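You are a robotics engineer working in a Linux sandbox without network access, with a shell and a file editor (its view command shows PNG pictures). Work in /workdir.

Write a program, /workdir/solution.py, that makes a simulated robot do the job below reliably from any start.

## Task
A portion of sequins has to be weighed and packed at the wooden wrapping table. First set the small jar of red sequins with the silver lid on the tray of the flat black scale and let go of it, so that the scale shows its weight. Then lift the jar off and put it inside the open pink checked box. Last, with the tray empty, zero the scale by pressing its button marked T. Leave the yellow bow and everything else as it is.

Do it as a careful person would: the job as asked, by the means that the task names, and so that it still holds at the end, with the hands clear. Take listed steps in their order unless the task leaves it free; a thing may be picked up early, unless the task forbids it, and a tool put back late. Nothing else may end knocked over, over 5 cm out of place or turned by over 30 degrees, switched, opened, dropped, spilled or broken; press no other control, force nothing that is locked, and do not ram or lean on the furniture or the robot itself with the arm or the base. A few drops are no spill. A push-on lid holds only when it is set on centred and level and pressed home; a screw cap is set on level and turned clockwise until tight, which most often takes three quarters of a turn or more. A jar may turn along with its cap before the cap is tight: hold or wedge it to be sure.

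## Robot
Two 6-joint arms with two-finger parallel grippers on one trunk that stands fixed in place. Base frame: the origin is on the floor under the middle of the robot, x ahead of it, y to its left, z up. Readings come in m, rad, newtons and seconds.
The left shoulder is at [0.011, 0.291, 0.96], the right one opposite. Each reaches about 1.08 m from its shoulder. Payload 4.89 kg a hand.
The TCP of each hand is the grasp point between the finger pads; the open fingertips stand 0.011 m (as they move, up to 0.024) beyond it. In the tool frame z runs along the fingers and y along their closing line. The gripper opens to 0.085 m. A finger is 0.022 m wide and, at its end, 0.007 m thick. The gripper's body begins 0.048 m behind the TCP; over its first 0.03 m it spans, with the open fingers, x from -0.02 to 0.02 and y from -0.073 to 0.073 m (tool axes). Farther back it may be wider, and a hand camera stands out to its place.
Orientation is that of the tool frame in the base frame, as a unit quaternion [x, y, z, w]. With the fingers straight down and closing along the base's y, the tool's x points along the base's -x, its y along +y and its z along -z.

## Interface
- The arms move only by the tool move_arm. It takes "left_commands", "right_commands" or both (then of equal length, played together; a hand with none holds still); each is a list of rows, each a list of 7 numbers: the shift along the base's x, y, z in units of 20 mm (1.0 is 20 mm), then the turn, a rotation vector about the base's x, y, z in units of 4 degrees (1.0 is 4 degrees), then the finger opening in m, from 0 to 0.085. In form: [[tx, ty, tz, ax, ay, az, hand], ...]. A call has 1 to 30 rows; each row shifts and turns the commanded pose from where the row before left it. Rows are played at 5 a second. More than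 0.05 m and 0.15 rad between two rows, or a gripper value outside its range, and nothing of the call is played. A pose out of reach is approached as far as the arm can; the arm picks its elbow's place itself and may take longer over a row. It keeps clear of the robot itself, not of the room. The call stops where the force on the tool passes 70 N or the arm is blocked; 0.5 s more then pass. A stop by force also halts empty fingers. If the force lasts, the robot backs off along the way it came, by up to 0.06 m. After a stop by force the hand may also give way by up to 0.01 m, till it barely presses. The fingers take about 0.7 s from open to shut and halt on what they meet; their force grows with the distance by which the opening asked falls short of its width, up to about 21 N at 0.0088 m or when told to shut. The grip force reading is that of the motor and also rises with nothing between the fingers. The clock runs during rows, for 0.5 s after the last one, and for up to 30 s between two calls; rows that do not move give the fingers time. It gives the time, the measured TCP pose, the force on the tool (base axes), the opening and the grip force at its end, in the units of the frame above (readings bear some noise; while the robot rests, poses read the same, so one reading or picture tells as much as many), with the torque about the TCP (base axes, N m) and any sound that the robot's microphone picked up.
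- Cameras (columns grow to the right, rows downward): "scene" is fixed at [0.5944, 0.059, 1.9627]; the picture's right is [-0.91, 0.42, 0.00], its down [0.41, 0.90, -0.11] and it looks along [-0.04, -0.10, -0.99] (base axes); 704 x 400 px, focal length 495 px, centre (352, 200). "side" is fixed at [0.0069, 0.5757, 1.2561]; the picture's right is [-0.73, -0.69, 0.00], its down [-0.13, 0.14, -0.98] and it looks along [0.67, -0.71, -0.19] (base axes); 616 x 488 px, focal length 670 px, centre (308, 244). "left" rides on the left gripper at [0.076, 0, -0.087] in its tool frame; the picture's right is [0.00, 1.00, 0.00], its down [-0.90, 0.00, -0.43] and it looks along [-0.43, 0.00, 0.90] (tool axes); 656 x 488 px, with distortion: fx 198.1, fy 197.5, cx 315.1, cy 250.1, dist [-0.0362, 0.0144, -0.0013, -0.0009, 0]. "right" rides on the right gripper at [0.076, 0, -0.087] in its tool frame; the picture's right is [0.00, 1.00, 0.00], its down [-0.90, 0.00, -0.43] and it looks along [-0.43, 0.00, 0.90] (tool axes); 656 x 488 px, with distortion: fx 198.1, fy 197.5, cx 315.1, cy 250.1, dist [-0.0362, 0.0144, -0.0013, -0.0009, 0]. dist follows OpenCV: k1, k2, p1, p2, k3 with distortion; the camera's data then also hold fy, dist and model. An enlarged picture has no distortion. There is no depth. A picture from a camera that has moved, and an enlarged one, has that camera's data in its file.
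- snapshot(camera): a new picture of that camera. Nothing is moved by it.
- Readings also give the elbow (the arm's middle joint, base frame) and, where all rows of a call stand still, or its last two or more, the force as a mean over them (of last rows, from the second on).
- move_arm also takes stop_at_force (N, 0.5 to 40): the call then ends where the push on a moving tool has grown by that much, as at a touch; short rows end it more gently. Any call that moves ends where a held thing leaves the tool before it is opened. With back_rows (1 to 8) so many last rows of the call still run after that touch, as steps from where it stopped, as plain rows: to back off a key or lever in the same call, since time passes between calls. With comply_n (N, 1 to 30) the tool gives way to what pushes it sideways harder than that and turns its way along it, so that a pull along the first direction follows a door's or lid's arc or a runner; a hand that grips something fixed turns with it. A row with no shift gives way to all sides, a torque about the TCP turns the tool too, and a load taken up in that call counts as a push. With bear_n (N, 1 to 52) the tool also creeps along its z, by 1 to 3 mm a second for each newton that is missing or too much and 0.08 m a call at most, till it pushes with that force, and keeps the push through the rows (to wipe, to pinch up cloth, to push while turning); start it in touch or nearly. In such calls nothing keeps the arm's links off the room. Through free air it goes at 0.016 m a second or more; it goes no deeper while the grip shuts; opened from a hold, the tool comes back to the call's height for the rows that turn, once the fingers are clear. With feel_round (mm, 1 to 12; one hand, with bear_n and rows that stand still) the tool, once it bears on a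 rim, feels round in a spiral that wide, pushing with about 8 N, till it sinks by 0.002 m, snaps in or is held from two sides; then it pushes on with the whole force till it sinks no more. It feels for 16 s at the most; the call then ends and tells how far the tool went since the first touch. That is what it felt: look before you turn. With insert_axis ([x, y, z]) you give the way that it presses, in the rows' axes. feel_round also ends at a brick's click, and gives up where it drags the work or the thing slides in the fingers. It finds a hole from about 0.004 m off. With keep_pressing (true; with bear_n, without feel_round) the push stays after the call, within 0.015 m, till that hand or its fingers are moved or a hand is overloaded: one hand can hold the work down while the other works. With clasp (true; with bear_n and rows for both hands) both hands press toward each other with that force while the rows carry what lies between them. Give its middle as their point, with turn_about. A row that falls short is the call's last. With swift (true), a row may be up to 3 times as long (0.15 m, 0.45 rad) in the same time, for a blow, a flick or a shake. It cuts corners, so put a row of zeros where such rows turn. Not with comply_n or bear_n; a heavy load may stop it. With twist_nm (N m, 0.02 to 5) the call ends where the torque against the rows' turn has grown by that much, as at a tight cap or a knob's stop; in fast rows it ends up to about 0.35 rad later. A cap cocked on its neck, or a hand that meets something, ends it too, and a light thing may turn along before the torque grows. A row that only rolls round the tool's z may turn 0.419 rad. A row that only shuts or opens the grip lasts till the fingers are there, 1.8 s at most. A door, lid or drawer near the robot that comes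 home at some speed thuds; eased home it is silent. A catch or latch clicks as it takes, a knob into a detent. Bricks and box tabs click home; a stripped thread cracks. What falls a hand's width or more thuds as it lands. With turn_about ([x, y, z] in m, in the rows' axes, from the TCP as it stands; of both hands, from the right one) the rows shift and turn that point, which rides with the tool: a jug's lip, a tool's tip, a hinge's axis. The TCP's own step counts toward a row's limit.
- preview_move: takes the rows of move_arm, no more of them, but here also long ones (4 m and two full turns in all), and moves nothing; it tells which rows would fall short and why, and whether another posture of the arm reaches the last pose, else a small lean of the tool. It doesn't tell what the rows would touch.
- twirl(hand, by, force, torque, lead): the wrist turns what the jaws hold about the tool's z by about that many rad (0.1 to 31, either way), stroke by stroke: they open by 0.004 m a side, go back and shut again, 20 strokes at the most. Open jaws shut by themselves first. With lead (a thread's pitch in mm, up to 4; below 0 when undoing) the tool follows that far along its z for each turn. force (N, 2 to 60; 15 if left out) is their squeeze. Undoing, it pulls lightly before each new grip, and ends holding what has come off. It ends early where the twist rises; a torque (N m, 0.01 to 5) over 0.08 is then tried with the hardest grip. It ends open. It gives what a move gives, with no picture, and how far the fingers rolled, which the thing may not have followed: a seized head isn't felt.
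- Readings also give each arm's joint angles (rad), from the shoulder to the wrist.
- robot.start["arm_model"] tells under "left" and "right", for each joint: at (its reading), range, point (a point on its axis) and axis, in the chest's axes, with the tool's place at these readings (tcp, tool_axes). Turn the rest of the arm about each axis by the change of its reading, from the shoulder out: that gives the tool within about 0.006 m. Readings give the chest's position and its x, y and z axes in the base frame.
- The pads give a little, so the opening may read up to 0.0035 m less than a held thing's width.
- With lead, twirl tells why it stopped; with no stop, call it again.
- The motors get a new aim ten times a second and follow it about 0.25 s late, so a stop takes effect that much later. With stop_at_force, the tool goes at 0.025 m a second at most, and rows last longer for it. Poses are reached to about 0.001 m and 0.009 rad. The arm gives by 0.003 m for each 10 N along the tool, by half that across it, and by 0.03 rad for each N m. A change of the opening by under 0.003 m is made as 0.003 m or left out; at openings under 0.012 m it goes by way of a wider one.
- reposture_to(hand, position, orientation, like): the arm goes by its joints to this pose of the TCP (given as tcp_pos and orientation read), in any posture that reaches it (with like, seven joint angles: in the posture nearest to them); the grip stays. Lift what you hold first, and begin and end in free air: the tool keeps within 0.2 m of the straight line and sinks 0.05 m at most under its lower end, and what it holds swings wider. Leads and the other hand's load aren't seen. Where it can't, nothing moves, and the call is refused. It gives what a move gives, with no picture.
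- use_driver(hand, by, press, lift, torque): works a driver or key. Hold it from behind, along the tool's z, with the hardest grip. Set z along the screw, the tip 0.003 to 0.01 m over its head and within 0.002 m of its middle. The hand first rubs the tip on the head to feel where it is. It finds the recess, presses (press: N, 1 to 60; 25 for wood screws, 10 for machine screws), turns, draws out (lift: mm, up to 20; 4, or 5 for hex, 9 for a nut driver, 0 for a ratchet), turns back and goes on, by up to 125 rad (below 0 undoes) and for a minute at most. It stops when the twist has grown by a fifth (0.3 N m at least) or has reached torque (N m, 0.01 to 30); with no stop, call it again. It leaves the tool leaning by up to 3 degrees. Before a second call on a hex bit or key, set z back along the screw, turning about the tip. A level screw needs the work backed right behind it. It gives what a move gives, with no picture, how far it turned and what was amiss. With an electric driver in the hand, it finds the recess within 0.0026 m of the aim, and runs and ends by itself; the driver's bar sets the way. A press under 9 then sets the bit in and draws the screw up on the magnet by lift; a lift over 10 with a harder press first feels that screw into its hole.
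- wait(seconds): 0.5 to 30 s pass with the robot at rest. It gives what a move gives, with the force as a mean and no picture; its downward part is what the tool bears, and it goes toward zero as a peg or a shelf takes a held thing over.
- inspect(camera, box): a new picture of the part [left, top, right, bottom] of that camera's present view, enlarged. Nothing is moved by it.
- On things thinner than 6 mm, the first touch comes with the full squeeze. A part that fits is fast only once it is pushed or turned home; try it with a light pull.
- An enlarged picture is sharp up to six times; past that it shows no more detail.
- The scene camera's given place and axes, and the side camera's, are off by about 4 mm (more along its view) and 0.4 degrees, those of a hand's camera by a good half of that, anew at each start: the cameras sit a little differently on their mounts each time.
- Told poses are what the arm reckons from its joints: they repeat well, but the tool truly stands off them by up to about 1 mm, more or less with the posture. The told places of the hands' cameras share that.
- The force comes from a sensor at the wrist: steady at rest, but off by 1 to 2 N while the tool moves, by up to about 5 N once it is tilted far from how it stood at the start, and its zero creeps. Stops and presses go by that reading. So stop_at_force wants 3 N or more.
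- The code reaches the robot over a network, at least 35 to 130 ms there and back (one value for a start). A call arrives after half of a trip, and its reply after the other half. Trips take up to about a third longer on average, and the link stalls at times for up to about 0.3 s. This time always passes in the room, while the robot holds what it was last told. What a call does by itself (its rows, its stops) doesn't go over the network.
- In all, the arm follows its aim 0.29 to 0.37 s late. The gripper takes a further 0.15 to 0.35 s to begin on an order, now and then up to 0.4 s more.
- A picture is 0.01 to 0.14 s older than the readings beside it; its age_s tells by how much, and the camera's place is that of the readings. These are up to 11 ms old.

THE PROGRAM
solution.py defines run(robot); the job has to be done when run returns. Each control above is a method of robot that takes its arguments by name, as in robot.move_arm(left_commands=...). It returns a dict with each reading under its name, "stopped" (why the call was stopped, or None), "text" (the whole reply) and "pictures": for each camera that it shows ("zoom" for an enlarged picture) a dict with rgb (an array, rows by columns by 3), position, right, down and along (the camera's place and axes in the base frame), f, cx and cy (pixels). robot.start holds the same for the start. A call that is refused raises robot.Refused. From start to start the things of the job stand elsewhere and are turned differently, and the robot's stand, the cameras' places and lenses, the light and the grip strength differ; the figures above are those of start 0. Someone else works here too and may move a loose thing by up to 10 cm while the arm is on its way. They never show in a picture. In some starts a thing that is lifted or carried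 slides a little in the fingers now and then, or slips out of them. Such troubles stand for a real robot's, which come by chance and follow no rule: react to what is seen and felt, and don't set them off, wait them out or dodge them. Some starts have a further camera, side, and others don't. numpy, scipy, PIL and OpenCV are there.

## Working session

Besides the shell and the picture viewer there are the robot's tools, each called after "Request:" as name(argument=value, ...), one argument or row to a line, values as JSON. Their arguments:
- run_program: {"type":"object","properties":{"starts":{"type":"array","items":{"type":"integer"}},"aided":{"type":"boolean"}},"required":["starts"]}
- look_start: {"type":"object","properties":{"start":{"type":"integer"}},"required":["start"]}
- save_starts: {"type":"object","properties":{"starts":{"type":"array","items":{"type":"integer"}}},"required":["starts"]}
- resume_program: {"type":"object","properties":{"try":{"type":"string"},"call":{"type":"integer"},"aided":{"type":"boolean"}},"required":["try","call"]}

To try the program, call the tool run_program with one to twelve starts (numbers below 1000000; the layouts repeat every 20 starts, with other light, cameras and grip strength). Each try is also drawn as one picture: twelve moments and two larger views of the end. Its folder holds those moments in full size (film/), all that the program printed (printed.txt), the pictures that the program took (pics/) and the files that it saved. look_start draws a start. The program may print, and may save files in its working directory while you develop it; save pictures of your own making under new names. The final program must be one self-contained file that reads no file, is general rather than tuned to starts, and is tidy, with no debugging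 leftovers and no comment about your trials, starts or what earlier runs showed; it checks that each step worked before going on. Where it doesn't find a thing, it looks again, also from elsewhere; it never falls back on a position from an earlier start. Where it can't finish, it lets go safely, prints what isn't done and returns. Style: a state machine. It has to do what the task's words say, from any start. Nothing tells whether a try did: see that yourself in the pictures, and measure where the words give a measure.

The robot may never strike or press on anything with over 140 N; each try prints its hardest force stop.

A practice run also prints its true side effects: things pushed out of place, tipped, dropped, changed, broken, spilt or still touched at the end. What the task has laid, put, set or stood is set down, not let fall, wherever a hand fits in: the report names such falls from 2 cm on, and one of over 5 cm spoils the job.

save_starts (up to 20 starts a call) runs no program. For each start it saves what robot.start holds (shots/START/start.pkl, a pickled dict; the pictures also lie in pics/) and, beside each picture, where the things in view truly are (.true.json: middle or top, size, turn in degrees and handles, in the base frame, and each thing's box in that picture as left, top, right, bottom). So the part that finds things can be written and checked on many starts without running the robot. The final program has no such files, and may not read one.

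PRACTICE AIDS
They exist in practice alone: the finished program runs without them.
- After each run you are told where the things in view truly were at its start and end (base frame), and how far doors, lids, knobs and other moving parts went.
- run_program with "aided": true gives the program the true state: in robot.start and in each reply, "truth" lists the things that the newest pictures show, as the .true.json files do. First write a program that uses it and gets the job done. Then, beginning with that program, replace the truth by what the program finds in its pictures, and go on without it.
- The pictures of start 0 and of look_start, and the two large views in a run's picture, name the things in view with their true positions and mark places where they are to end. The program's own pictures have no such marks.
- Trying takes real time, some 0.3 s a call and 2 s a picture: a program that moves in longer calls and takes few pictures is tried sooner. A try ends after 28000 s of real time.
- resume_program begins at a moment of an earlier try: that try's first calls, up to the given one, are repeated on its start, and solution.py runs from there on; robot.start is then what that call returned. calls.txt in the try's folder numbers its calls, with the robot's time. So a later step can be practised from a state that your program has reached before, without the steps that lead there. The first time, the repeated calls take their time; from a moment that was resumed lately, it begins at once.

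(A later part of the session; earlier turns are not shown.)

```bash
cd /workdir; grep -v '^   #' runs/007_start16/trace.txt | cut -c1-150 | grep -v best_lid; echo; grep -E 'bare_share|shows_w|standing_jar|lying' runs/007_start4/trace.txt; sed -n 95,120p dev/p3.py
```

```text
== survey jar None slide 0.000 
       refine_block box 0.724 -0.302 17.8
       refine_block box 0.727 -0.305 17.8
       refine_block scale 0.746 0.226 1.8
       refine_block scale 0.758 0.211 -0.5
       standing_jar 0.68 [ 0.784 -0.068]
== decide jar Jar(xy=array([ 0.784, -0.068]), heading=None) slide 0.000 
== approach jar Jar(xy=array([ 0.784, -0.068]), heading=None) slide 0.000 Plan(cost=np.float64(2.0295486493839565), hand='left', grip=array([ 0.784, -
       standing_jar 0.79 [ 0.78  -0.061]
== decide jar Jar(xy=array([ 0.78 , -0.061]), heading=None) slide 0.000 
== approach jar Jar(xy=array([ 0.78 , -0.061]), heading=None) slide 0.000 Plan(cost=np.float64(1.64448124966929), hand='right', grip=array([ 0.78 , -0
       standing_jar 0.69 [ 0.779 -0.058]
       standing_jar 0.78 [ 0.779 -0.059]
== grasp jar Jar(xy=array([ 0.779, -0.059]), heading=None) slide 0.000 
== carry jar Jar(xy=array([ 0.779, -0.059]), heading=None) slide 0.000 
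       route to [0.776 0.211 0.947 3.316 0.591] zmax 0.947 n=25 strain 0.0
== carry jar Jar(xy=array([ 0.779, -0.059]), heading=None) slide 0.012 
== set_down jar Jar(xy=array([ 0.779, -0.059]), heading=None) slide 0.012 
== withdraw jar Jar(xy=array([ 0.779, -0.059]), heading=None) slide 0.012 
       standing_jar 0.74 [ 0.757 -0.002]
== decide jar Jar(xy=array([ 0.757, -0.002]), heading=None) slide 0.012 
== approach jar Jar(xy=array([ 0.757, -0.002]), heading=None) slide 0.012 Plan(cost=np.float64(0.016852892529571006), hand='left', grip=array([ 0.757,
       standing_jar 0.83 [ 0.757 -0.004]
       standing_jar 0.82 [ 0.757 -0.004]
== grasp jar Jar(xy=array([ 0.757, -0.004]), heading=None) slide 0.012 
== carry jar Jar(xy=array([ 0.757, -0.004]), heading=None) slide 0.000 
       route to [0.776 0.211 0.947 0.175 0.   ] zmax 0.947 n=21 strain 0.0
== carry jar Jar(xy=array([ 0.757, -0.004]), heading=None) slide 0.012 
== set_down jar Jar(xy=array([ 0.757, -0.004]), heading=None) slide 0.012 
== withdraw jar Jar(xy=array([ 0.757, -0.004]), heading=None) slide 0.012 
       standing_jar 0.83 [0.74  0.053]
== decide jar Jar(xy=array([0.74 , 0.053]), heading=None) slide 0.012 
== approach jar Jar(xy=array([0.74 , 0.053]), heading=None) slide 0.012 Plan(cost=np.float64(2.7624600114500853e-05), hand='left', grip=array([0.74 , 
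       standing_jar 0.84 [0.74  0.053]
       standing_jar 0.79 [0.74  0.054]
== grasp jar Jar(xy=array([0.74 , 0.054]), heading=None) slide 0.012 
== carry jar Jar(xy=array([0.74 , 0.054]), heading=None) slide 0.000 
       route to [0.776 0.211 0.947 0.175 0.002] zmax 0.947 n=16 strain 0.0
== set_down jar Jar(xy=array([0.74 , 0.054]), heading=None) slide 0.000 
== withdraw jar Jar(xy=array([0.74 , 0.054]), heading=None) slide 0.000 
       standing_jar 0.77 [0.777 0.21 ]
== decide jar Jar(xy=array([0.777, 0.21 ]), heading=None) slide 0.000 
== weigh jar Jar(xy=array([0.777, 0.21 ]), heading=None) slide 0.000 
       shows_weight True
== decide jar Jar(xy=array([0.777, 0.21 ]), heading=None) slide 0.000 
== approach jar Jar(xy=array([0.777, 0.21 ]), heading=None) slide 0.000 Plan(cost=np.float64(1.1420978699940665), hand='right', grip=array([ 0.777,  0
       standing_jar 0.84 [0.776 0.21 ]
       standing_jar 0.82 [0.777 0.21 ]
== grasp jar Jar(xy=array([0.777, 0.21 ]), heading=None) slide 0.000 
== carry jar Jar(xy=array([0.777, 0.21 ]), heading=None) slide 0.000 
       route to [ 0.751 -0.297  1.077 -2.269  0.591] zmax 1.077 n=45 strain 0.0
       bare_share scale 0.07 hand=True
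       bare_share scale 0.09 hand=True
       bare_share scale 0.09 hand=True
       bare_share scale 0.07 hand=True
       bare_share scale 0.08 hand=True
       bare_share scale 0.10 hand=True
== set_down jar Jar(xy=array([0.777, 0.21 ]), heading=None) slide 0.000 
== withdraw jar Jar(xy=array([0.777, 0.21 ]), heading=None) slide 0.000 
       standing_jar 0.47 [ 0.75  -0.297]
== decide jar Jar(xy=array([ 0.75 , -0.297]), heading=None) slide 0.000 
== tare jar Jar(xy=array([ 0.75 , -0.297]), heading=None) slide 0.000 
       find_button [0.666 0.165]
       find_button [0.667 0.165]
       shows_weight False
== finish jar Jar(xy=array([ 0.75 , -0.297]), heading=None) slide 0.000 
       standing_jar 0.76 [ 0.756 -0.302]

       standing_jar 0.74 [ 0.747 -0.071]
       standing_jar 0.84 [ 0.742 -0.061]
       standing_jar 0.83 [ 0.741 -0.061]
       standing_jar 0.72 [ 0.742 -0.061]
       standing_jar 0.86 [0.777 0.167]
       shows_weight True
       standing_jar 0.84 [0.78  0.165]
       standing_jar 0.75 [0.779 0.165]
       bare_share scale 0.07 hand=True
       bare_share scale 0.07 hand=True
       standing_jar 0.51 [ 0.783 -0.28 ]
       shows_weight False
       standing_jar 0.75 [ 0.787 -0.286]
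        self.placed = False     # the jar was last set down, not dropped
        self.lid_height = 0.0   # of the held jar over the TCP, as seen when it was gripped
        self.slide = 0.0        # how far it has slid down since
        self.weighed = self.packed = self.zeroed = False
        self.visits = Counter()

    def run(self):
        state = self.survey
        try:
            while state is not None:
                name = state.__name__
                self.visits[name] += 1
                if self.visits[name] > self.VISITS.get(name, 60):
                    raise Stuck(f"too many attempts at '{name}'")
                state = state()
        except (Stuck, self.refused) as reason:
            print("Stopping:", reason)
            self.let_go()
        steps = (("weighing the jar", self.weighed), ("packing the jar", self.packed),
                 ("zeroing the scale", self.zeroed))
        undone = [step for step, done in steps if not done]
        print("Not done: " + ", ".join(undone) if undone else "Jar weighed and packed, scale zeroed.")

    # -------------------------------------------------------------- states

    def survey(self):
```

View /workdir/runs/007_start16/film.png

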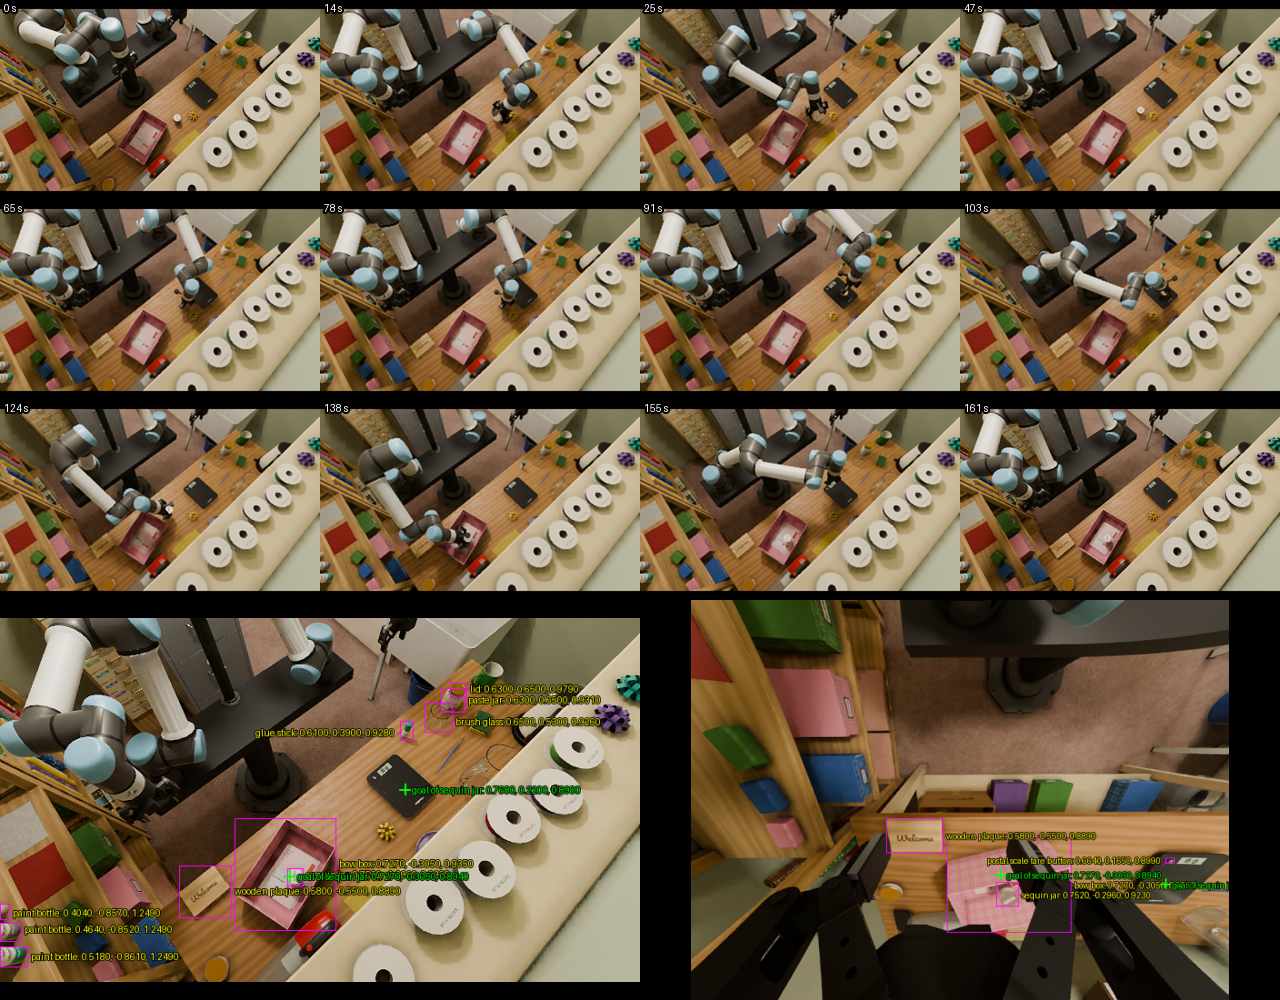

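Request:
run_program(
  starts=[5,6,7,8,9,10,11,12,13,15,17,18],
  aided=true,
)

```text
start 5: the program ran to its end; ended at 109 s after 97 calls; force stops 0; side effects: none; picture: runs/008_start5/film.png
truly, at the start (base frame, m): sequin jar middle [0.679, -0.046, 0.912], turned 83.0 degrees; postal scale pan top [0.768, 0.22, 0.898], turned -90.0 degrees; bow box middle [0.649, -0.278, 0.935], turned 59.0 degrees; postal scale tare button middle [0.664, 0.165, 0.899], slid to -0.0 (shut 0.0, open 0.002); glue stick middle [0.61, 0.39, 0.928], turned 90.0 degrees; envelope middle [0.652, -0.279, 0.889], turned 58.0 degrees; envelope middle [0.65, -0.274, 0.885], turned 60.0 degrees; postal scale middle [0.75, 0.22, 0.889], turned -90.0 degrees; brush glass middle [0.65, 0.53, 0.926], turned 90.0 degrees; lid middle [0.63, 0.65, 0.979], turned 90.0 degrees
truly, at the end (base frame, m): sequin jar middle [0.635, -0.299, 0.923], turned 101.0 degrees; postal scale pan top [0.768, 0.22, 0.898], turned -90.0 degrees; bow box middle [0.649, -0.278, 0.935], turned 59.0 degrees; postal scale tare button middle [0.664, 0.165, 0.899], slid to -0.0 (shut 0.0, open 0.002); glue stick middle [0.61, 0.39, 0.928], turned 90.0 degrees; wooden plaque middle [0.58, -0.55, 0.889], turned 90.0 degrees; lid middle [0.63, 0.65, 0.979], turned 90.0 degrees; brush glass middle [0.65, 0.53, 0.926], turned 90.0 degrees; paste jar middle [0.63, 0.65, 0.931], turned 90.0 degrees; paint bottle middle [0.404, -0.857, 1.249], turned 179.0 degrees; paint bottle middle [0.463, -0.852, 1.249], turned 179.0 degrees; envelope middle [0.652, -0.279, 0.889], turned 58.0 degrees; envelope middle [0.65, -0.274, 0.885], turned 60.0 degrees; paint bottle middle [0.304, -0.861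, 1.249], turned 174.0 degrees; paint bottle middle [0.518, -0.861, 1.249], turned -173.0 degrees; paint bottle middle [0.252, -0.854, 1.249], turned 179.0 degrees
truly, parts that move: postal scale tare button slides from 0 (shut) to 2 (open) mm: -0 at the start, -0 to 1.5 on the way, -0 at the end; spare keys drawer slides from 0 (shut) to 105 (open) mm: 0 at the start, 0 to 0 on the way, 0 at the end; staples drawer slides from 0 (shut) to 105 (open) mm: 0 at the start, 0 to 0 on the way, 0 at the end; hearts drawer slides from 0 (shut) to 105 (open) mm: -0 at the start, -0 to -0 on the way, -0 at the end; rivets drawer slides from 0 (shut) to 105 (open) mm: 0 at the start, 0 to 0 on the way, 0 at the end; pegs drawer slides from 0 (shut) to 105 (open) mm: 0 at the start, 0 to 0 on the way, 0 at the end; clips drawer slides from 0 (shut) to 105 (open) mm: 0 at the start, 0 to 0 on the way, 0 at the end; dowels drawer slides from 0 (shut) to 105 (open) mm: 0 at the start, 0 to 0 on the way, 0 at the end
Jar weighed and packed, scale zeroed.
sur app app app gra car set wit wei app gra car set wit tar fin

start 6: the program ran to its end; ended at 104 s after 94 calls; force stops 0; side effects: none; picture: runs/008_start6/film.png
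truly, at the start (base frame, m): sequin jar middle [0.583, 0.175, 0.912], turned 105.0 degrees; postal scale pan top [0.768, 0.27, 0.898], turned -90.0 degrees; bow box middle [0.674, -0.118, 0.935], turned 103.0 degrees; postal scale tare button middle [0.664, 0.215, 0.899], slid to -0.0 (shut 0.0, open 0.002)
truly, at the end (base frame, m): sequin jar middle [0.677, -0.115, 0.923], turned 178.0 degrees; postal scale pan top [0.768, 0.27, 0.898], turned -90.0 degrees; bow box middle [0.674, -0.118, 0.935], turned 103.0 degrees; postal scale tare button middle [0.664, 0.215, 0.899], slid to -0.0 (shut 0.0, open 0.002); glue stick middle [0.61, 0.44, 0.928], turned 90.0 degrees; wooden plaque middle [0.58, -0.5, 0.889], turned 90.0 degrees; brush glass middle [0.65, 0.58, 0.926], turned 90.0 degrees; lid middle [0.63, 0.7, 0.979], turned 90.0 degrees; paste jar middle [0.63, 0.7, 0.931], turned 90.0 degrees
truly, parts that move: postal scale tare button slides from 0 (shut) to 2 (open) mm: -0 at the start, -0 to 1.5 on the way, -0 at the end; pegs drawer slides from 0 (shut) to 105 (open) mm: 0 at the start, 0 to 0 on the way, 0 at the end; chains drawer slides from 0 (shut) to 105 (open) mm: -0 at the start, -0 to -0 on the way, -0 at the end; bumpers drawer slides from 0 (shut) to 105 (open) mm: 0 at the start, 0 to 0 on the way, 0 at the end; rivets drawer slides from 0 (shut) to 105 (open) mm: 0 at the start, 0 to 0 on the way, 0 at the end; corks drawer slides from 0 (shut) to 105 (open) mm: 0 at the start, 0 to 0 on the way, 0 at the end; dowels drawer slides from 0 (shut) to 105 (open) mm: 0 at the start, 0 to 0 on the way, 0 at the end; spare keys drawer slides from 0 (shut) to 105 (open) mm: 0 at the start, 0 to 0 on the way, 0 at the end
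Jar weighed and packed, scale zeroed.
sur app app gra car set wit wei app gra car car* set wit sur tar fin

start 7: the program ran to its end; ended at 97 s after 89 calls; force stops 0; side effects: none; picture: runs/008_start7/film.png
truly, at the start (base frame, m): sequin jar middle [0.555, 0.289, 0.912], turned 31.0 degrees; postal scale pan top [0.768, 0.27, 0.898], turned -90.0 degrees; bow box middle [0.655, -0.079, 0.935], turned -98.0 degrees; postal scale tare button middle [0.664, 0.215, 0.899], slid to -0.0 (shut 0.0, open 0.002); envelope middle [0.652, -0.079, 0.889], turned -100.0 degrees; envelope middle [0.656, -0.083, 0.885], turned -98.0 degrees; glue stick middle [0.61, 0.44, 0.928], turned 90.0 degrees; brush glass middle [0.65, 0.58, 0.926], turned 90.0 degrees
truly, at the end (base frame, m): sequin jar middle [0.656, -0.075, 0.923], turned 81.0 degrees; postal scale pan top [0.768, 0.27, 0.898], turned -90.0 degrees; bow box middle [0.655, -0.079, 0.935], turned -98.0 degrees; postal scale tare button middle [0.664, 0.215, 0.899], slid to -0.0 (shut 0.0, open 0.002); glue stick middle [0.61, 0.44, 0.928], turned 90.0 degrees; wooden plaque middle [0.58, -0.5, 0.889], turned 90.0 degrees; paint bottle middle [0.464, -0.802, 1.249], turned 179.0 degrees; brush glass middle [0.65, 0.58, 0.926], turned 90.0 degrees; paint bottle middle [0.304, -0.811, 1.249], turned 174.0 degrees; lid middle [0.63, 0.7, 0.979], turned 90.0 degrees; paint bottle middle [0.518, -0.811, 1.249], turned -173.0 degrees; paint bottle middle [0.252, -0.804, 1.249], turned 179.0 degrees; paint bottle middle [0.207, -0.807, 1.249], turned 174.0 degrees; paste jar middle [0.63, 0.7, 0.931], turned 90.0 degrees; paint bottle middle [0.624, -0.808, 1.249], turned 173.0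 degrees; sequin jar middle [0.284, -0.889, 1.232], turned -175.0 degrees
truly, parts that move: postal scale tare button slides from 0 (shut) to 2 (open) mm: -0 at the start, -0 to 1.5 on the way, -0 at the end; chains drawer slides from 0 (shut) to 105 (open) mm: -0 at the start, -0 to -0 on the way, -0 at the end; pegs drawer slides from 0 (shut) to 105 (open) mm: 0 at the start, 0 to 0 on the way, 0 at the end; bumpers drawer slides from 0 (shut) to 105 (open) mm: 0 at the start, 0 to 0 on the way, 0 at the end; corks drawer slides from 0 (shut) to 105 (open) mm: 0 at the start, 0 to 0 on the way, 0 at the end; rivets drawer slides from 0 (shut) to 105 (open) mm: 0 at the start, 0 to 0 on the way, 0 at the end; dowels drawer slides from 0 (shut) to 105 (open) mm: 0 at the start, 0 to 0 on the way, 0 at the end; spare keys drawer slides from 0 (shut) to 105 (open) mm: 0 at the start, 0 to 0 on the way, 0 at the end
Jar weighed and packed, scale zeroed.
sur app gra car set wit wei app gra car set wit tar fin

start 8: the program ran to its end; ended at 179 s after 122 calls; force stops 0; side effects: none; picture: runs/008_start8/film.png
truly, at the start (base frame, m): sequin jar middle [0.76, 0.075, 0.912], turned -105.0 degrees; postal scale pan top [0.768, 0.22, 0.898], turned -90.0 degrees; bow box middle [0.707, -0.218, 0.935], turned 172.0 degrees; postal scale tare button middle [0.664, 0.165, 0.899], slid to -0.0 (shut 0.0, open 0.002)
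truly, at the end (base frame, m): sequin jar middle [0.712, -0.214, 0.923], turned -160.0 degrees; postal scale pan top [0.768, 0.22, 0.898], turned -90.0 degrees; bow box middle [0.707, -0.218, 0.935], turned 172.0 degrees; postal scale tare button middle [0.664, 0.165, 0.899], slid to -0.0 (shut 0.0, open 0.002); glue stick middle [0.61, 0.39, 0.928], turned 90.0 degrees; wooden plaque middle [0.58, -0.55, 0.889], turned 90.0 degrees; lid middle [0.63, 0.65, 0.979], turned 90.0 degrees; brush glass middle [0.65, 0.53, 0.926], turned 90.0 degrees; paste jar middle [0.63, 0.65, 0.931], turned 90.0 degrees; paint bottle middle [0.404, -0.857, 1.249], turned 179.0 degrees; paint bottle middle [0.304, -0.861, 1.249], turned 174.0 degrees; paint bottle middle [0.518, -0.861, 1.249], turned -173.0 degrees; paint bottle middle [0.252, -0.854, 1.249], turned 179.0 degrees
truly, parts that move: postal scale tare button slides from 0 (shut) to 2 (open) mm: -0 at the start, -0 to 1.6 on the way, -0 at the end; rivets drawer slides from 0 (shut) to 105 (open) mm: 0 at the start, 0 to 0 on the way, 0 at the end; spare keys drawer slides from 0 (shut) to 105 (open) mm: 0 at the start, 0 to 0 on the way, 0 at the end; clips drawer slides from 0 (shut) to 105 (open) mm: 0 at the start, 0 to 0 on the way, 0 at the end; staples drawer slides from 0 (shut) to 105 (open) mm: 0 at the start, 0 to 0 on the way, 0 at the end; pegs drawer slides from 0 (shut) to 105 (open) mm: 0 at the start, 0 to 0 on the way, 0 at the end; dowels drawer slides from 0 (shut) to 105 (open) mm: 0 at the start, 0 to 0 on the way, 0 at the end; knobs drawer slides from 0 (shut) to 105 (open) mm: 0 at the start, 0 to 0 on the way, 0 at the end
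Jar weighed and packed, scale zeroed.
sur app gra car set wit wei app gra car car* car* set wit app gra car set wit tar fin sur fin

start 9: the program ran to its end; ended at 98 s after 91 calls; force stops 0; side effects: none; picture: runs/008_start9/film.png
truly, at the start (base frame, m): sequin jar middle [0.662, 0.006, 0.912], turned 105.0 degrees; postal scale pan top [0.768, 0.22, 0.898], turned -90.0 degrees; bow box middle [0.641, -0.164, 0.935], turned 96.0 degrees; postal scale tare button middle [0.664, 0.165, 0.899], slid to -0.0 (shut 0.0, open 0.002); glue stick middle [0.61, 0.39, 0.928], turned 90.0 degrees; envelope middle [0.644, -0.163, 0.889], turned 95.0 degrees; envelope middle [0.639, -0.16, 0.885], turned 96.0 degrees; postal scale middle [0.75, 0.22, 0.889], turned -90.0 degrees
truly, at the end (base frame, m): sequin jar middle [0.647, -0.167, 0.923], turned -110.0 degrees; postal scale pan top [0.768, 0.22, 0.898], turned -90.0 degrees; bow box middle [0.641, -0.164, 0.935], turned 96.0 degrees; postal scale tare button middle [0.664, 0.165, 0.899], slid to -0.0 (shut 0.0, open 0.002); glue stick middle [0.61, 0.39, 0.928], turned 90.0 degrees; wooden plaque middle [0.58, -0.55, 0.889], turned 90.0 degrees; lid middle [0.63, 0.65, 0.979], turned 90.0 degrees; brush glass middle [0.65, 0.53, 0.926], turned 90.0 degrees; paste jar middle [0.63, 0.65, 0.931], turned 90.0 degrees
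truly, parts that move: postal scale tare button slides from 0 (shut) to 2 (open) mm: -0 at the start, -0 to 1.6 on the way, -0 at the end; spare keys drawer slides from 0 (shut) to 105 (open) mm: 0 at the start, 0 to 0 on the way, 0 at the end; staples drawer slides from 0 (shut) to 105 (open) mm: 0 at the start, 0 to 0 on the way, 0 at the end; rivets drawer slides from 0 (shut) to 105 (open) mm: 0 at the start, 0 to 0 on the way, 0 at the end; clips drawer slides from 0 (shut) to 105 (open) mm: 0 at the start, 0 to 0 on the way, 0 at the end; pegs drawer slides from 0 (shut) to 105 (open) mm: 0 at the start, 0 to 0 on the way, 0 at the end; chains drawer slides from 0 (shut) to 105 (open) mm: -0 at the start, -0 to -0 on the way, -0 at the end; dowels drawer slides from 0 (shut) to 105 (open) mm: 0 at the start, 0 to 0 on the way, 0 at the end
Jar weighed and packed, scale zeroed.
sur app app gra car set wit wei app gra car set wit tar fin

start 10: the program ran to its end; ended at 116 s after 101 calls; force stops 0; side effects: none; picture: runs/008_start10/film.png
truly, at the start (base frame, m): sequin jar middle [0.593, 0.027, 0.912], turned 6.0 degrees; postal scale pan top [0.768, 0.22, 0.898], turned -90.0 degrees; bow box middle [0.626, -0.28, 0.935], turned 9.0 degrees; postal scale tare button middle [0.664, 0.165, 0.899], slid to -0.0 (shut 0.0, open 0.002); envelope middle [0.627, -0.283, 0.889], turned 7.0 degrees; envelope middle [0.63, -0.278, 0.885], turned 9.0 degrees
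truly, at the end (base frame, m): sequin jar middle [0.644, -0.274, 0.923], turned 116.0 degrees; postal scale pan top [0.768, 0.22, 0.898], turned -90.0 degrees; bow box middle [0.626, -0.28, 0.935], turned 9.0 degrees; postal scale tare button middle [0.664, 0.165, 0.899], slid to -0.0 (shut 0.0, open 0.002); glue stick middle [0.61, 0.39, 0.928], turned 90.0 degrees; wooden plaque middle [0.58, -0.55, 0.889], turned 90.0 degrees; lid middle [0.63, 0.65, 0.979], turned 90.0 degrees; brush glass middle [0.65, 0.53, 0.926], turned 90.0 degrees; paste jar middle [0.63, 0.65, 0.931], turned 90.0 degrees; envelope middle [0.627, -0.283, 0.889], turned 7.0 degrees; envelope middle [0.63, -0.278, 0.885], turned 9.0 degrees
truly, parts that move: postal scale tare button slides from 0 (shut) to 2 (open) mm: -0 at the start, -0 to 1.5 on the way, -0 at the end; dowels drawer slides from 0 (shut) to 105 (open) mm: 0 at the start, 0 to 0 on the way, 0 at the end; chains drawer slides from 0 (shut) to 105 (open) mm: -0 at the start, -0 to -0 on the way, -0 at the end; hinges drawer slides from 0 (shut) to 105 (open) mm: -0 at the start, -0 to -0 on the way, -0 at the end; corks drawer slides from 0 (shut) to 105 (open) mm: 0 at the start, 0 to 0 on the way, 0 at the end; bumpers drawer slides from 0 (shut) to 105 (open) mm: 0 at the start, 0 to 0 on the way, 0 at the end; springs drawer slides from 0 (shut) to 105 (open) mm: -0 at the start, -0 to -0 on the way, -0 at the end; bulbs drawer slides from 0 (shut) to 105 (open) mm: 0 at the start, 0 to 0 on the way, 0 at the end
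Jar weighed and packed, scale zeroed.
sur app app gra car car set wit wei app gra car set wit tar fin

start 11: the program ran to its end; ended at 104 s after 92 calls; force stops 0; side effects: none; picture: runs/008_start11/film.png
truly, at the start (base frame, m): sequin jar middle [0.587, 0.132, 0.912], turned 25.0 degrees; postal scale pan top [0.768, 0.27, 0.898], turned -90.0 degrees; bow box middle [0.67, -0.179, 0.935], turned 159.0 degrees; postal scale tare button middle [0.664, 0.215, 0.899], slid to -0.0 (shut 0.0, open 0.002); glue stick middle [0.61, 0.44, 0.928], turned 90.0 degrees; postal scale middle [0.75, 0.27, 0.889], turned -90.0 degrees
truly, at the end (base frame, m): sequin jar middle [0.672, -0.174, 0.923], turned 157.0 degrees; postal scale pan top [0.768, 0.27, 0.898], turned -90.0 degrees; bow box middle [0.67, -0.179, 0.935], turned 159.0 degrees; postal scale tare button middle [0.664, 0.215, 0.899], slid to -0.0 (shut 0.0, open 0.002); glue stick middle [0.61, 0.44, 0.928], turned 90.0 degrees; wooden plaque middle [0.58, -0.5, 0.889], turned 90.0 degrees; brush glass middle [0.65, 0.58, 0.926], turned 90.0 degrees; lid middle [0.63, 0.7, 0.979], turned 90.0 degrees; paste jar middle [0.63, 0.7, 0.931], turned 90.0 degrees
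truly, parts that move: postal scale tare button slides from 0 (shut) to 2 (open) mm: -0 at the start, -0 to 1.6 on the way, -0 at the end; rivets drawer slides from 0 (shut) to 105 (open) mm: 0 at the start, 0 to 0 on the way, 0 at the end; spare keys drawer slides from 0 (shut) to 105 (open) mm: 0 at the start, 0 to 0 on the way, 0 at the end; pegs drawer slides from 0 (shut) to 105 (open) mm: 0 at the start, 0 to 0 on the way, 0 at the end; clips drawer slides from 0 (shut) to 105 (open) mm: 0 at the start, 0 to 0 on the way, 0 at the end; dowels drawer slides from 0 (shut) to 105 (open) mm: 0 at the start, 0 to 0 on the way, 0 at the end; chains drawer slides from 0 (shut) to 105 (open) mm: -0 at the start, -0 to -0 on the way, -0 at the end; bumpers drawer slides from 0 (shut) to 105 (open) mm: 0 at the start, 0 to 0 on the way, 0 at the end
Jar weighed and packed, scale zeroed.
sur app app gra car set wit wei app gra car set wit tar fin

start 12: the program ran to its end; ended at 105 s after 90 calls; force stops 0; side effects: none; picture: runs/008_start12/film.png
truly, at the start (base frame, m): sequin jar middle [0.62, 0.058, 0.912], turned 172.0 degrees; postal scale pan top [0.768, 0.22, 0.898], turned -90.0 degrees; bow box middle [0.69, -0.117, 0.935], turned -83.0 degrees; postal scale tare button middle [0.664, 0.165, 0.899], slid to -0.0 (shut 0.0, open 0.002); glue stick middle [0.61, 0.39, 0.928], turned 90.0 degrees
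truly, at the end (base frame, m): sequin jar middle [0.688, -0.115, 0.923], turned -9.0 degrees; postal scale pan top [0.768, 0.22, 0.898], turned -90.0 degrees; bow box middle [0.69, -0.117, 0.935], turned -83.0 degrees; postal scale tare button middle [0.664, 0.165, 0.899], slid to -0.0 (shut 0.0, open 0.002); glue stick middle [0.61, 0.39, 0.928], turned 90.0 degrees; wooden plaque middle [0.58, -0.55, 0.889], turned 90.0 degrees; brush glass middle [0.65, 0.53, 0.926], turned 90.0 degrees; paste jar middle [0.63, 0.65, 0.931], turned 90.0 degrees; paint bottle middle [0.404, -0.857, 1.249], turned 179.0 degrees; paint bottle middle [0.463, -0.852, 1.249], turned 179.0 degrees; paint bottle middle [0.304, -0.861, 1.249], turned 174.0 degrees; paint bottle middle [0.518, -0.861, 1.249], turned -173.0 degrees; paint bottle middle [0.252, -0.854, 1.249], turned 179.0 degrees
truly, parts that move: postal scale tare button slides from 0 (shut) to 2 (open) mm: -0 at the start, -0 to 1.5 on the way, -0 at the end; rivets drawer slides from 0 (shut) to 105 (open) mm: 0 at the start, 0 to 0 on the way, 0 at the end; spare keys drawer slides from 0 (shut) to 105 (open) mm: 0 at the start, 0 to 0 on the way, 0 at the end; pegs drawer slides from 0 (shut) to 105 (open) mm: 0 at the start, 0 to 0 on the way, 0 at the end; clips drawer slides from 0 (shut) to 105 (open) mm: 0 at the start, 0 to 0 on the way, 0 at the end; chains drawer slides from 0 (shut) to 105 (open) mm: -0 at the start, -0 to -0 on the way, -0 at the end; bumpers drawer slides from 0 (shut) to 105 (open) mm: 0 at the start, 0 to 0 on the way, 0 at the end; corks drawer slides from 0 (shut) to 105 (open) mm: 0 at the start, 0 to 0 on the way, 0 at the end
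Jar weighed and packed, scale zeroed.
sur app app gra car car* set wit wei app gra car car set wit tar fin

start 13: the program ran to its end; ended at 232 s after 175 calls; force stops 0; side effects: none; picture: runs/008_start13/film.png
truly, at the start (base frame, m): sequin jar middle [0.749, 0.003, 0.912], turned -97.0 degrees; postal scale pan top [0.768, 0.22, 0.898], turned -90.0 degrees; bow box middle [0.681, -0.29, 0.935], turned 105.0 degrees; postal scale tare button middle [0.664, 0.165, 0.899], slid to -0.0 (shut 0.0, open 0.002)
truly, at the end (base frame, m): sequin jar middle [0.676, -0.264, 0.923], turned -142.0 degrees; postal scale pan top [0.768, 0.22, 0.898], turned -90.0 degrees; bow box middle [0.681, -0.29, 0.935], turned 105.0 degrees; postal scale tare button middle [0.664, 0.165, 0.899], slid to -0.0 (shut 0.0, open 0.002); glue stick middle [0.61, 0.39, 0.928], turned 90.0 degrees; wooden plaque middle [0.58, -0.55, 0.889], turned 90.0 degrees; lid middle [0.63, 0.65, 0.979], turned 90.0 degrees; brush glass middle [0.65, 0.53, 0.926], turned 90.0 degrees; paste jar middle [0.63, 0.65, 0.931], turned 90.0 degrees; paint bottle middle [0.404, -0.857, 1.249], turned 179.0 degrees; paint bottle middle [0.463, -0.852, 1.249], turned 179.0 degrees; paint bottle middle [0.518, -0.861, 1.249], turned -173.0 degrees; envelope middle [0.684, -0.289, 0.889], turned 104.0 degrees; envelope middle [0.679, -0.286, 0.885], turned 105.0 degrees
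truly, parts that move: postal scale tare button slides from 0 (shut) to 2 (open) mm: -0 at the start, -0 to 1.6 on the way, -0 at the end; spare keys drawer slides from 0 (shut) to 105 (open) mm: 0 at the start, 0 to 0 on the way, 0 at the end; staples drawer slides from 0 (shut) to 105 (open) mm: 0 at the start, 0 to 0 on the way, 0 at the end; rivets drawer slides from 0 (shut) to 105 (open) mm: 0 at the start, 0 to 0 on the way, 0 at the end; clips drawer slides from 0 (shut) to 105 (open) mm: 0 at the start, 0 to 0 on the way, 0 at the end; screw eyes drawer slides from 0 (shut) to 105 (open) mm: 0 at the start, 0 to 0 on the way, 0 at the end; hearts drawer slides from 0 (shut) to 105 (open) mm: -0 at the start, -0 to -0 on the way, -0 at the end; pom poms drawer slides from 0 (shut) to 105 (open) mm: 0 at the start, 0 to 0 on the way, 0 at the end
Jar weighed and packed, scale zeroed.
sur app app app gra wit app gra wit app sur sur app gra car car* set wit app gra car set wit wei app gra car set wit tar fin

start 15: the program ran to its end; ended at 124 s after 114 calls; force stops 0; side effects: none; picture: runs/008_start15/film.png
truly, at the start (base frame, m): sequin jar middle [0.587, 0.015, 0.912], turned -159.0 degrees; postal scale pan top [0.768, 0.22, 0.898], turned -90.0 degrees; bow box middle [0.708, -0.147, 0.935], turned 91.0 degrees; postal scale tare button middle [0.664, 0.165, 0.899], slid to -0.0 (shut 0.0, open 0.002); envelope middle [0.711, -0.147, 0.889], turned 90.0 degrees; envelope middle [0.707, -0.143, 0.885], turned 91.0 degrees
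truly, at the end (base frame, m): sequin jar middle [0.714, -0.149, 0.923], turned -104.0 degrees; postal scale pan top [0.768, 0.227, 0.898], turned -89.0 degrees; bow box middle [0.708, -0.147, 0.935], turned 91.0 degrees; postal scale tare button middle [0.665, 0.17, 0.899], slid to -0.0 (shut 0.0, open 0.002); glue stick middle [0.61, 0.39, 0.928], turned 90.0 degrees; wooden plaque middle [0.58, -0.55, 0.889], turned 90.0 degrees; lid middle [0.63, 0.65, 0.979], turned 90.0 degrees; brush glass middle [0.65, 0.53, 0.926], turned 90.0 degrees; paste jar middle [0.63, 0.65, 0.931], turned 90.0 degrees; paint bottle middle [0.404, -0.857, 1.249], turned 179.0 degrees; paint bottle middle [0.304, -0.861, 1.249], turned 174.0 degrees; paint bottle middle [0.518, -0.861, 1.249], turned -173.0 degrees; paint bottle middle [0.252, -0.854, 1.249], turned 179.0 degrees
truly, parts that move: postal scale tare button slides from 0 (shut) to 2 (open) mm: -0 at the start, -0 to 1.6 on the way, -0 at the end; spare keys drawer slides from 0 (shut) to 105 (open) mm: 0 at the start, 0 to 0 on the way, 0 at the end; rivets drawer slides from 0 (shut) to 105 (open) mm: 0 at the start, 0 to 0 on the way, 0 at the end; staples drawer slides from 0 (shut) to 105 (open) mm: 0 at the start, 0 to 0 on the way, 0 at the end; clips drawer slides from 0 (shut) to 105 (open) mm: 0 at the start, 0 to 0 on the way, 0 at the end; pegs drawer slides from 0 (shut) to 105 (open) mm: 0 at the start, 0 to 0 on the way, 0 at the end; chains drawer slides from 0 (shut) to 105 (open) mm: -0 at the start, -0 to -0 on the way, -0 at the end; dowels drawer slides from 0 (shut) to 105 (open) mm: 0 at the start, 0 to 0 on the way, 0 at the end
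Jar weighed and packed, scale zeroed.
sur app app gra car set wit wei app gra car car* set wit app gra car set wit tar fin

start 17: the program ran to its end; ended at 218 s after 171 calls; force stops 0; side effects: none; picture: runs/008_start17/film.png
truly, at the start (base frame, m): sequin jar middle [0.661, 0.026, 0.912], turned 63.0 degrees; postal scale pan top [0.768, 0.17, 0.898], turned -90.0 degrees; bow box middle [0.734, -0.235, 0.935], turned 169.0 degrees; postal scale tare button middle [0.664, 0.115, 0.899], slid to -0.0 (shut 0.0, open 0.002); glue stick middle [0.61, 0.34, 0.928], turned 90.0 degrees
truly, at the end (base frame, m): sequin jar middle [0.741, -0.227, 0.923], turned 32.0 degrees; postal scale pan top [0.768, 0.17, 0.898], turned -90.0 degrees; bow box middle [0.734, -0.235, 0.935], turned 169.0 degrees; postal scale tare button middle [0.664, 0.115, 0.899], slid to -0.0 (shut 0.0, open 0.002); lid middle [0.63, 0.6, 0.979], turned 90.0 degrees; glue stick middle [0.61, 0.34, 0.928], turned 90.0 degrees; brush glass middle [0.65, 0.48, 0.926], turned 90.0 degrees; wooden plaque middle [0.58, -0.6, 0.889], turned 90.0 degrees; paste jar middle [0.63, 0.6, 0.931], turned 90.0 degrees
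truly, parts that move: postal scale tare button slides from 0 (shut) to 2 (open) mm: -0 at the start, -0 to 1.6 on the way, -0 at the end; rivets drawer slides from 0 (shut) to 105 (open) mm: 0 at the start, 0 to 0 on the way, 0 at the end; spare keys drawer slides from 0 (shut) to 105 (open) mm: 0 at the start, 0 to 0 on the way, 0 at the end; clips drawer slides from 0 (shut) to 105 (open) mm: 0 at the start, 0 to 0 on the way, 0 at the end; staples drawer slides from 0 (shut) to 105 (open) mm: 0 at the start, 0 to 0 on the way, 0 at the end; pegs drawer slides from 0 (shut) to 105 (open) mm: 0 at the start, 0 to 0 on the way, 0 at the end; chains drawer slides from 0 (shut) to 105 (open) mm: -0 at the start, -0 to -0 on the way, -0 at the end; dowels drawer slides from 0 (shut) to 105 (open) mm: 0 at the start, 0 to 0 on the way, 0 at the end
Jar weighed and packed, scale zeroed.
sur app app app gra car car* car car* car set wit wei app gra car wit sur appL appL gra car set wit appL gra car set wit app gra car car* set wit app gra car set wit tar fin

start 18: the program ran to its end; ended at 137 s after 118 calls; force stops 0; side effects: none; picture: runs/008_start18/film.png
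truly, at the start (base frame, m): sequin jar middle [0.577, 0.114, 0.912], turned -71.0 degrees; postal scale pan top [0.768, 0.22, 0.898], turned -90.0 degrees; bow box middle [0.679, -0.222, 0.935], turned -151.0 degrees; postal scale tare button middle [0.664, 0.165, 0.899], slid to -0.0 (shut 0.0, open 0.002); glue stick middle [0.61, 0.39, 0.928], turned 90.0 degrees; brush glass middle [0.65, 0.53, 0.926], turned 90.0 degrees; lid middle [0.63, 0.65, 0.979], turned 90.0 degrees; postal scale middle [0.75, 0.22, 0.889], turned -90.0 degrees
truly, at the end (base frame, m): sequin jar middle [0.677, -0.225, 0.923], turned -129.0 degrees; postal scale pan top [0.768, 0.22, 0.898], turned -90.0 degrees; bow box middle [0.679, -0.222, 0.935], turned -151.0 degrees; postal scale tare button middle [0.664, 0.165, 0.899], slid to -0.0 (shut 0.0, open 0.002); glue stick middle [0.61, 0.39, 0.928], turned 90.0 degrees; wooden plaque middle [0.58, -0.55, 0.889], turned 90.0 degrees; lid middle [0.63, 0.65, 0.979], turned 90.0 degrees; brush glass middle [0.65, 0.53, 0.926], turned 90.0 degrees; paste jar middle [0.63, 0.65, 0.931], turned 90.0 degrees; paint bottle middle [0.404, -0.857, 1.249], turned 179.0 degrees; paint bottle middle [0.463, -0.852, 1.249], turned 179.0 degrees; paint bottle middle [0.304, -0.861, 1.249], turned 174.0 degrees; paint bottle middle [0.518, -0.861, 1.249], turned -173.0 degrees; paint bottle middle [0.252, -0.854, 1.249], turned 179.0 degrees
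truly, parts that move: postal scale tare button slides from 0 (shut) to 2 (open) mm: -0 at the start, -0 to 1.6 on the way, -0 at the end; chains drawer slides from 0 (shut) to 105 (open) mm: -0 at the start, -0 to -0 on the way, -0 at the end; pegs drawer slides from 0 (shut) to 105 (open) mm: 0 at the start, 0 to 0 on the way, 0 at the end; bumpers drawer slides from 0 (shut) to 105 (open) mm: 0 at the start, 0 to 0 on the way, 0 at the end; corks drawer slides from 0 (shut) to 105 (open) mm: 0 at the start, 0 to 0 on the way, 0 at the end; dowels drawer slides from 0 (shut) to 105 (open) mm: 0 at the start, 0 to 0 on the way, 0 at the end; bulbs drawer slides from 0 (shut) to 105 (open) mm: 0 at the start, 0 to 0 on the way, 0 at the end; rivets drawer slides from 0 (shut) to 105 (open) mm: 0 at the start, 0 to 0 on the way, 0 at the end
Jar weighed and packed, scale zeroed.
sur app app gra car set wit wei app gra car car* car* set wit app gra car set wit sur tar fin
```

```bash
cd /workdir; cut -c1-230 runs/008_start13/trace.txt | sed -n 1,85p
```

```text
== survey jar None slide 0.000 
   #1 move t=3.0 l n=11 p=[0.3999, 0.4602, 1.1603] op=0.0851 F=[0.1, -0.1, 0.2] ([0.749, 0.003, 0.912], 0)  
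   #2 move t=6.1 r n=12 p=[0.3996, -0.4599, 1.1603] op=0.0851 F=[0.1, 0.5, 0.0] ([0.749, 0.003, 0.912], 0)  
   #4 move t=9.9 l n=15 p=[0.5807, -0.0001, 1.2496] op=0.0851 F=[0.4, -0.1, 0.7] ([0.749, 0.003, 0.912], 0)  
       refine_block box 0.682 -0.292 -75.0
       refine_block box 0.683 -0.285 -75.9
       refine_block scale 0.754 0.216 -0.9
       refine_block scale 0.758 0.217 -0.5
       standing_jar 0.80 [0.756 0.004]
== decide jar Jar(xy=array([0.756, 0.004]), heading=None) slide 0.000 
== approach jar Jar(xy=array([0.756, 0.004]), heading=None) slide 0.000 Plan(cost=np.float64(3.979999789939532e-05), hand='left', grip=array([0.756, 0.004, 0.917, 0.   , 0.   ]), goal=array([0.776, 0.217, 0.935, 0.   , 0.   ]))
   #6 move t=13.2 l n=10 p=[0.7561, 0.0041, 1.0076] op=0.0851 F=[0.0, -0.2, 0.1] ([0.79, -0.041, 0.912], 0)  
       standing_jar 0.62 [ 0.79  -0.041]
== decide jar Jar(xy=array([ 0.79 , -0.041]), heading=None) slide 0.000 
== approach jar Jar(xy=array([ 0.79 , -0.041]), heading=None) slide 0.000 Plan(cost=np.float64(0.5307800907396303), hand='left', grip=array([ 0.79 , -0.041,  0.917, -2.793,  0.209]), goal=array([ 0.776,  0.217,  0.935, -2.793,  0.
   #8 move t=19.6 l n=27 p=[0.79, -0.042, 1.0071] op=0.0851 F=[0.5, 0.0, 0.8] ([0.813, -0.066, 0.912], 0)  
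       standing_jar 0.78 [ 0.815 -0.066]
== decide jar Jar(xy=array([ 0.815, -0.066]), heading=None) slide 0.000 
== approach jar Jar(xy=array([ 0.815, -0.066]), heading=None) slide 0.000 Plan(cost=np.float64(1.280604661004678), hand='left', grip=array([ 0.815, -0.066,  0.917,  2.094,  0.209]), goal=array([0.776, 0.217, 0.935, 2.094, 0.209]))
   #10 move t=22.1 l n=30 p=[0.7919, -0.0435, 1.0495] op=0.0851 F=[0.3, 0.3, 0.9] ([0.813, -0.066, 0.912], 0)  
   #11 move t=23.1 l n=14 p=[0.7902, -0.043, 1.048] op=0.0851 F=[0.8, 0.1, 0.0] ([0.813, -0.066, 0.912], 0)  
       standing_jar 0.84 [ 0.815 -0.065]
   #13 move t=24.5 l n=30 p=[0.7888, -0.0414, 1.0492] op=0.0851 F=[0.3, -0.3, 0.5] ([0.813, -0.066, 0.912], 0)  
   #14 move t=25.5 l n=9 p=[0.7881, -0.0411, 1.0487] op=0.0851 F=[0.1, -0.1, 0.5] ([0.813, -0.066, 0.912], 0)  
       standing_jar 0.83 [ 0.815 -0.065]
== grasp jar Jar(xy=array([ 0.815, -0.065]), heading=None) slide 0.000 
   #16 move t=26.9 l n=30 p=[0.7861, -0.0401, 1.0495] op=0.0851 F=[0.3, 0.4, 0.6] ([0.813, -0.066, 0.912], 0)  
   #17 move t=27.8 l n=8 p=[0.785, -0.0398, 1.0486] op=0.0851 F=[0.5, 0.4, 0.2] ([0.813, -0.066, 0.912], 0)  
   #18 move t=28.7 l n=30 p=[0.7849, -0.0384, 1.0472] op=0.0851 F=[0.6, 0.5, 0.8] ([0.813, -0.066, 0.912], 0)  
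   #19 move t=29.6 l n=4 p=[0.7837, -0.0381, 1.0443] op=0.0851 F=[0.5, 0.3, 0.6] ([0.813, -0.066, 0.912], 0)  
       best_lid 0.29 [ 0.789 -0.056  1.081]
   #21 move t=31.9 l n=2 p=[0.7836, -0.038, 1.0442] op=0.0 F=[0.2, 0.1, 0.7] ([0.813, -0.066, 0.912], 0)  
== withdraw jar Jar(xy=array([ 0.815, -0.065]), heading=None) slide 0.000 
   #22 move t=33.8 l n=2 p=[0.7836, -0.038, 1.0442] op=0.0847 F=[0.4, 0.4, 0.7] ([0.813, -0.066, 0.912], 0)  
   #23 move t=34.9 l n=1 p=[0.7818, -0.0363, 1.0432] op=0.0847 F=[-0.2, -0.3, 0.4] ([0.813, -0.066, 0.912], 0)  
       standing_jar 0.79 [ 0.814 -0.065]
== decide jar Jar(xy=array([ 0.814, -0.065]), heading=None) slide 0.000 
== approach jar Jar(xy=array([ 0.814, -0.065]), heading=None) slide 0.000 Plan(cost=np.float64(1.1488600161657856), hand='left', grip=array([ 0.814, -0.065,  0.917,  1.92 ,  0.209]), goal=array([0.776, 0.217, 0.935, 1.92 , 0.209])
   #25 move t=36.1 l n=30 p=[0.7814, -0.0365, 1.0431] op=0.0847 F=[0.5, 0.2, 0.6] ([0.813, -0.066, 0.912], 0)  
   #26 move t=37.0 l n=5 p=[0.7809, -0.0359, 1.0421] op=0.0847 F=[0.1, 0.4, 0.2] ([0.813, -0.066, 0.912], 0)  
       standing_jar 0.78 [ 0.814 -0.065]
   #28 move t=38.2 l n=30 p=[0.7795, -0.0352, 1.0456] op=0.0847 F=[0.2, 0.5, 0.7] ([0.813, -0.066, 0.912], 0)  
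   #29 move t=39.1 l n=5 p=[0.7781, -0.0347, 1.0445] op=0.0847 F=[0.5, 0.1, 0.3] ([0.813, -0.066, 0.912], 0)  
       standing_jar 0.76 [ 0.815 -0.066]
== grasp jar Jar(xy=array([ 0.815, -0.066]), heading=None) slide 0.000 
   #31 move t=40.4 l n=30 p=[0.7781, -0.0337, 1.0452] op=0.0847 F=[0.1, 0.2, 0.4] ([0.813, -0.066, 0.912], 0)  
   #32 move t=41.3 l n=5 p=[0.7767, -0.0331, 1.0454] op=0.0847 F=[0.5, 0.1, 0.5] ([0.813, -0.066, 0.912], 0)  
   #33 move t=42.2 l n=30 p=[0.7755, -0.0323, 1.0433] op=0.0847 F=[0.0, 0.3, 0.6] ([0.813, -0.066, 0.912], 0)  
   #34 move t=43.1 l n=1 p=[0.7753, -0.0325, 1.0409] op=0.0847 F=[0.3, 0.1, -0.1] ([0.813, -0.066, 0.912], 0)  
       best_lid 0.26 [ 0.788 -0.056  1.064]
   #36 move t=45.6 l n=2 p=[0.7751, -0.0323, 1.0411] op=0.0 F=[0.0, 0.2, 0.5] ([0.813, -0.066, 0.912], 0)  
== withdraw jar Jar(xy=array([ 0.815, -0.066]), heading=None) slide 0.000 
   #37 move t=47.5 l n=2 p=[0.7751, -0.0323, 1.0411] op=0.0851 F=[0.3, 0.3, 0.4] ([0.813, -0.066, 0.912], 0)  
   #38 move t=48.4 l n=1 p=[0.7739, -0.0314, 1.0398] op=0.0851 F=[0.6, 0.4, 0.5] ([0.813, -0.066, 0.912], 0)  
       standing_jar 0.72 [ 0.814 -0.064]
== decide jar Jar(xy=array([ 0.814, -0.064]), heading=None) slide 0.000 
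== approach jar Jar(xy=array([ 0.814, -0.064]), heading=None) slide 0.000 Plan(cost=np.float64(1.1259538621575516), hand='left', grip=array([ 0.814, -0.064,  0.917,  1.92 ,  0.209]), goal=array([0.776, 0.217, 0.935, 1.92 , 0.209])
   #40 move t=49.6 l n=30 p=[0.7736, -0.0304, 1.0421] op=0.0851 F=[0.5, 0.1, 0.3] ([0.813, -0.066, 0.912], 0)  
   #41 move t=50.6 l n=3 p=[0.7725, -0.0299, 1.0415] op=0.0851 F=[0.4, 0.0, 0.9] ([0.813, -0.066, 0.912], 0)  
       standing_jar 0.70 [ 0.814 -0.064]
   #43 move t=51.9 l n=30 p=[0.7713, -0.0296, 1.0424] op=0.0851 F=[0.7, 0.7, 0.5] ([0.813, -0.066, 0.912], 0)  
   #44 move t=53.2 l n=3 p=[0.7715, -0.0294, 0.9612] op=0.0851 F=[0.1, 0.4, 0.7] ([0.813, -0.066, 0.912], 0)  
       standing_jar 0.41 [ 0.814 -0.063]
       lying_jar 0.00 [ 0.798 -0.094] 30
== survey jar Jar(xy=array([ 0.814, -0.064]), heading=None) slide 0.000 
   #46 move t=55.5 l n=20 p=[0.7704, -0.0291, 1.0385] op=0.0851 F=[1.0, 0.3, 0.6] ([0.813, -0.066, 0.912], 0)  
   #47 move t=56.4 l n=18 p=[0.7689, -0.028, 1.0417] op=0.0851 F=[-0.2, 0.6, 0.8] ([0.813, -0.066, 0.912], 0)  
   #49 move t=57.5 l n=17 p=[0.7677, -0.0271, 1.046] op=0.0851 F=[0.2, 0.0, 0.7] ([0.813, -0.066, 0.912], 0)  
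       refine_block box 0.684 -0.288 -75.5
       refine_block box 0.684 -0.288 -75.5
       refine_block scale 0.756 0.219 0.0
       refine_block scale 0.754 0.223 -1.4
       standing_jar 0.18 [0.684 0.268]
       lying_jar 0.06 [ 0.627 -0.254] 190
       standing_jar 0.30 [ 0.814 -0.064]
       lying_jar 0.04 [ 0.789 -0.2  ] 180
   #51 move t=71.0 l n=18 p=[0.3996, 0.4585, 1.1595] op=0.0851 F=[0.1, -0.5, 0.1] ([0.813, -0.066, 0.912], 0)  
   #52 move t=73.8 r n=10 p=[0.6194, -0.25, 1.1701] op=0.0851 F=[-0.7, -0.3, -0.6] ([0.813, -0.066, 0.912], 0)  
       standing_jar 0.18 [0.684 0.268]
       lying_jar 0.06 [ 0.627 -0.254] 190
       standing_jar 0.17 [ 0.814 -0.064]
       lying_jar 0.12 [ 0.893 -0.38 ] 100
   #54 move t=85.0 r n=10 p=[0.4003, -0.459, 1.1599] op=0.0851 F=[0.0, -0.1, -0.7] ([0.813, -0.066, 0.912], 0)  
   #55 move t=88.0 l n=11 p=[0.6203, 0.2005, 1.1709] op=0.0851 F=[0.5, -0.4, 0.4] ([0.813, -0.066, 0.912], 0)  
       standing_jar 0.18 [0.684 0.268]
```

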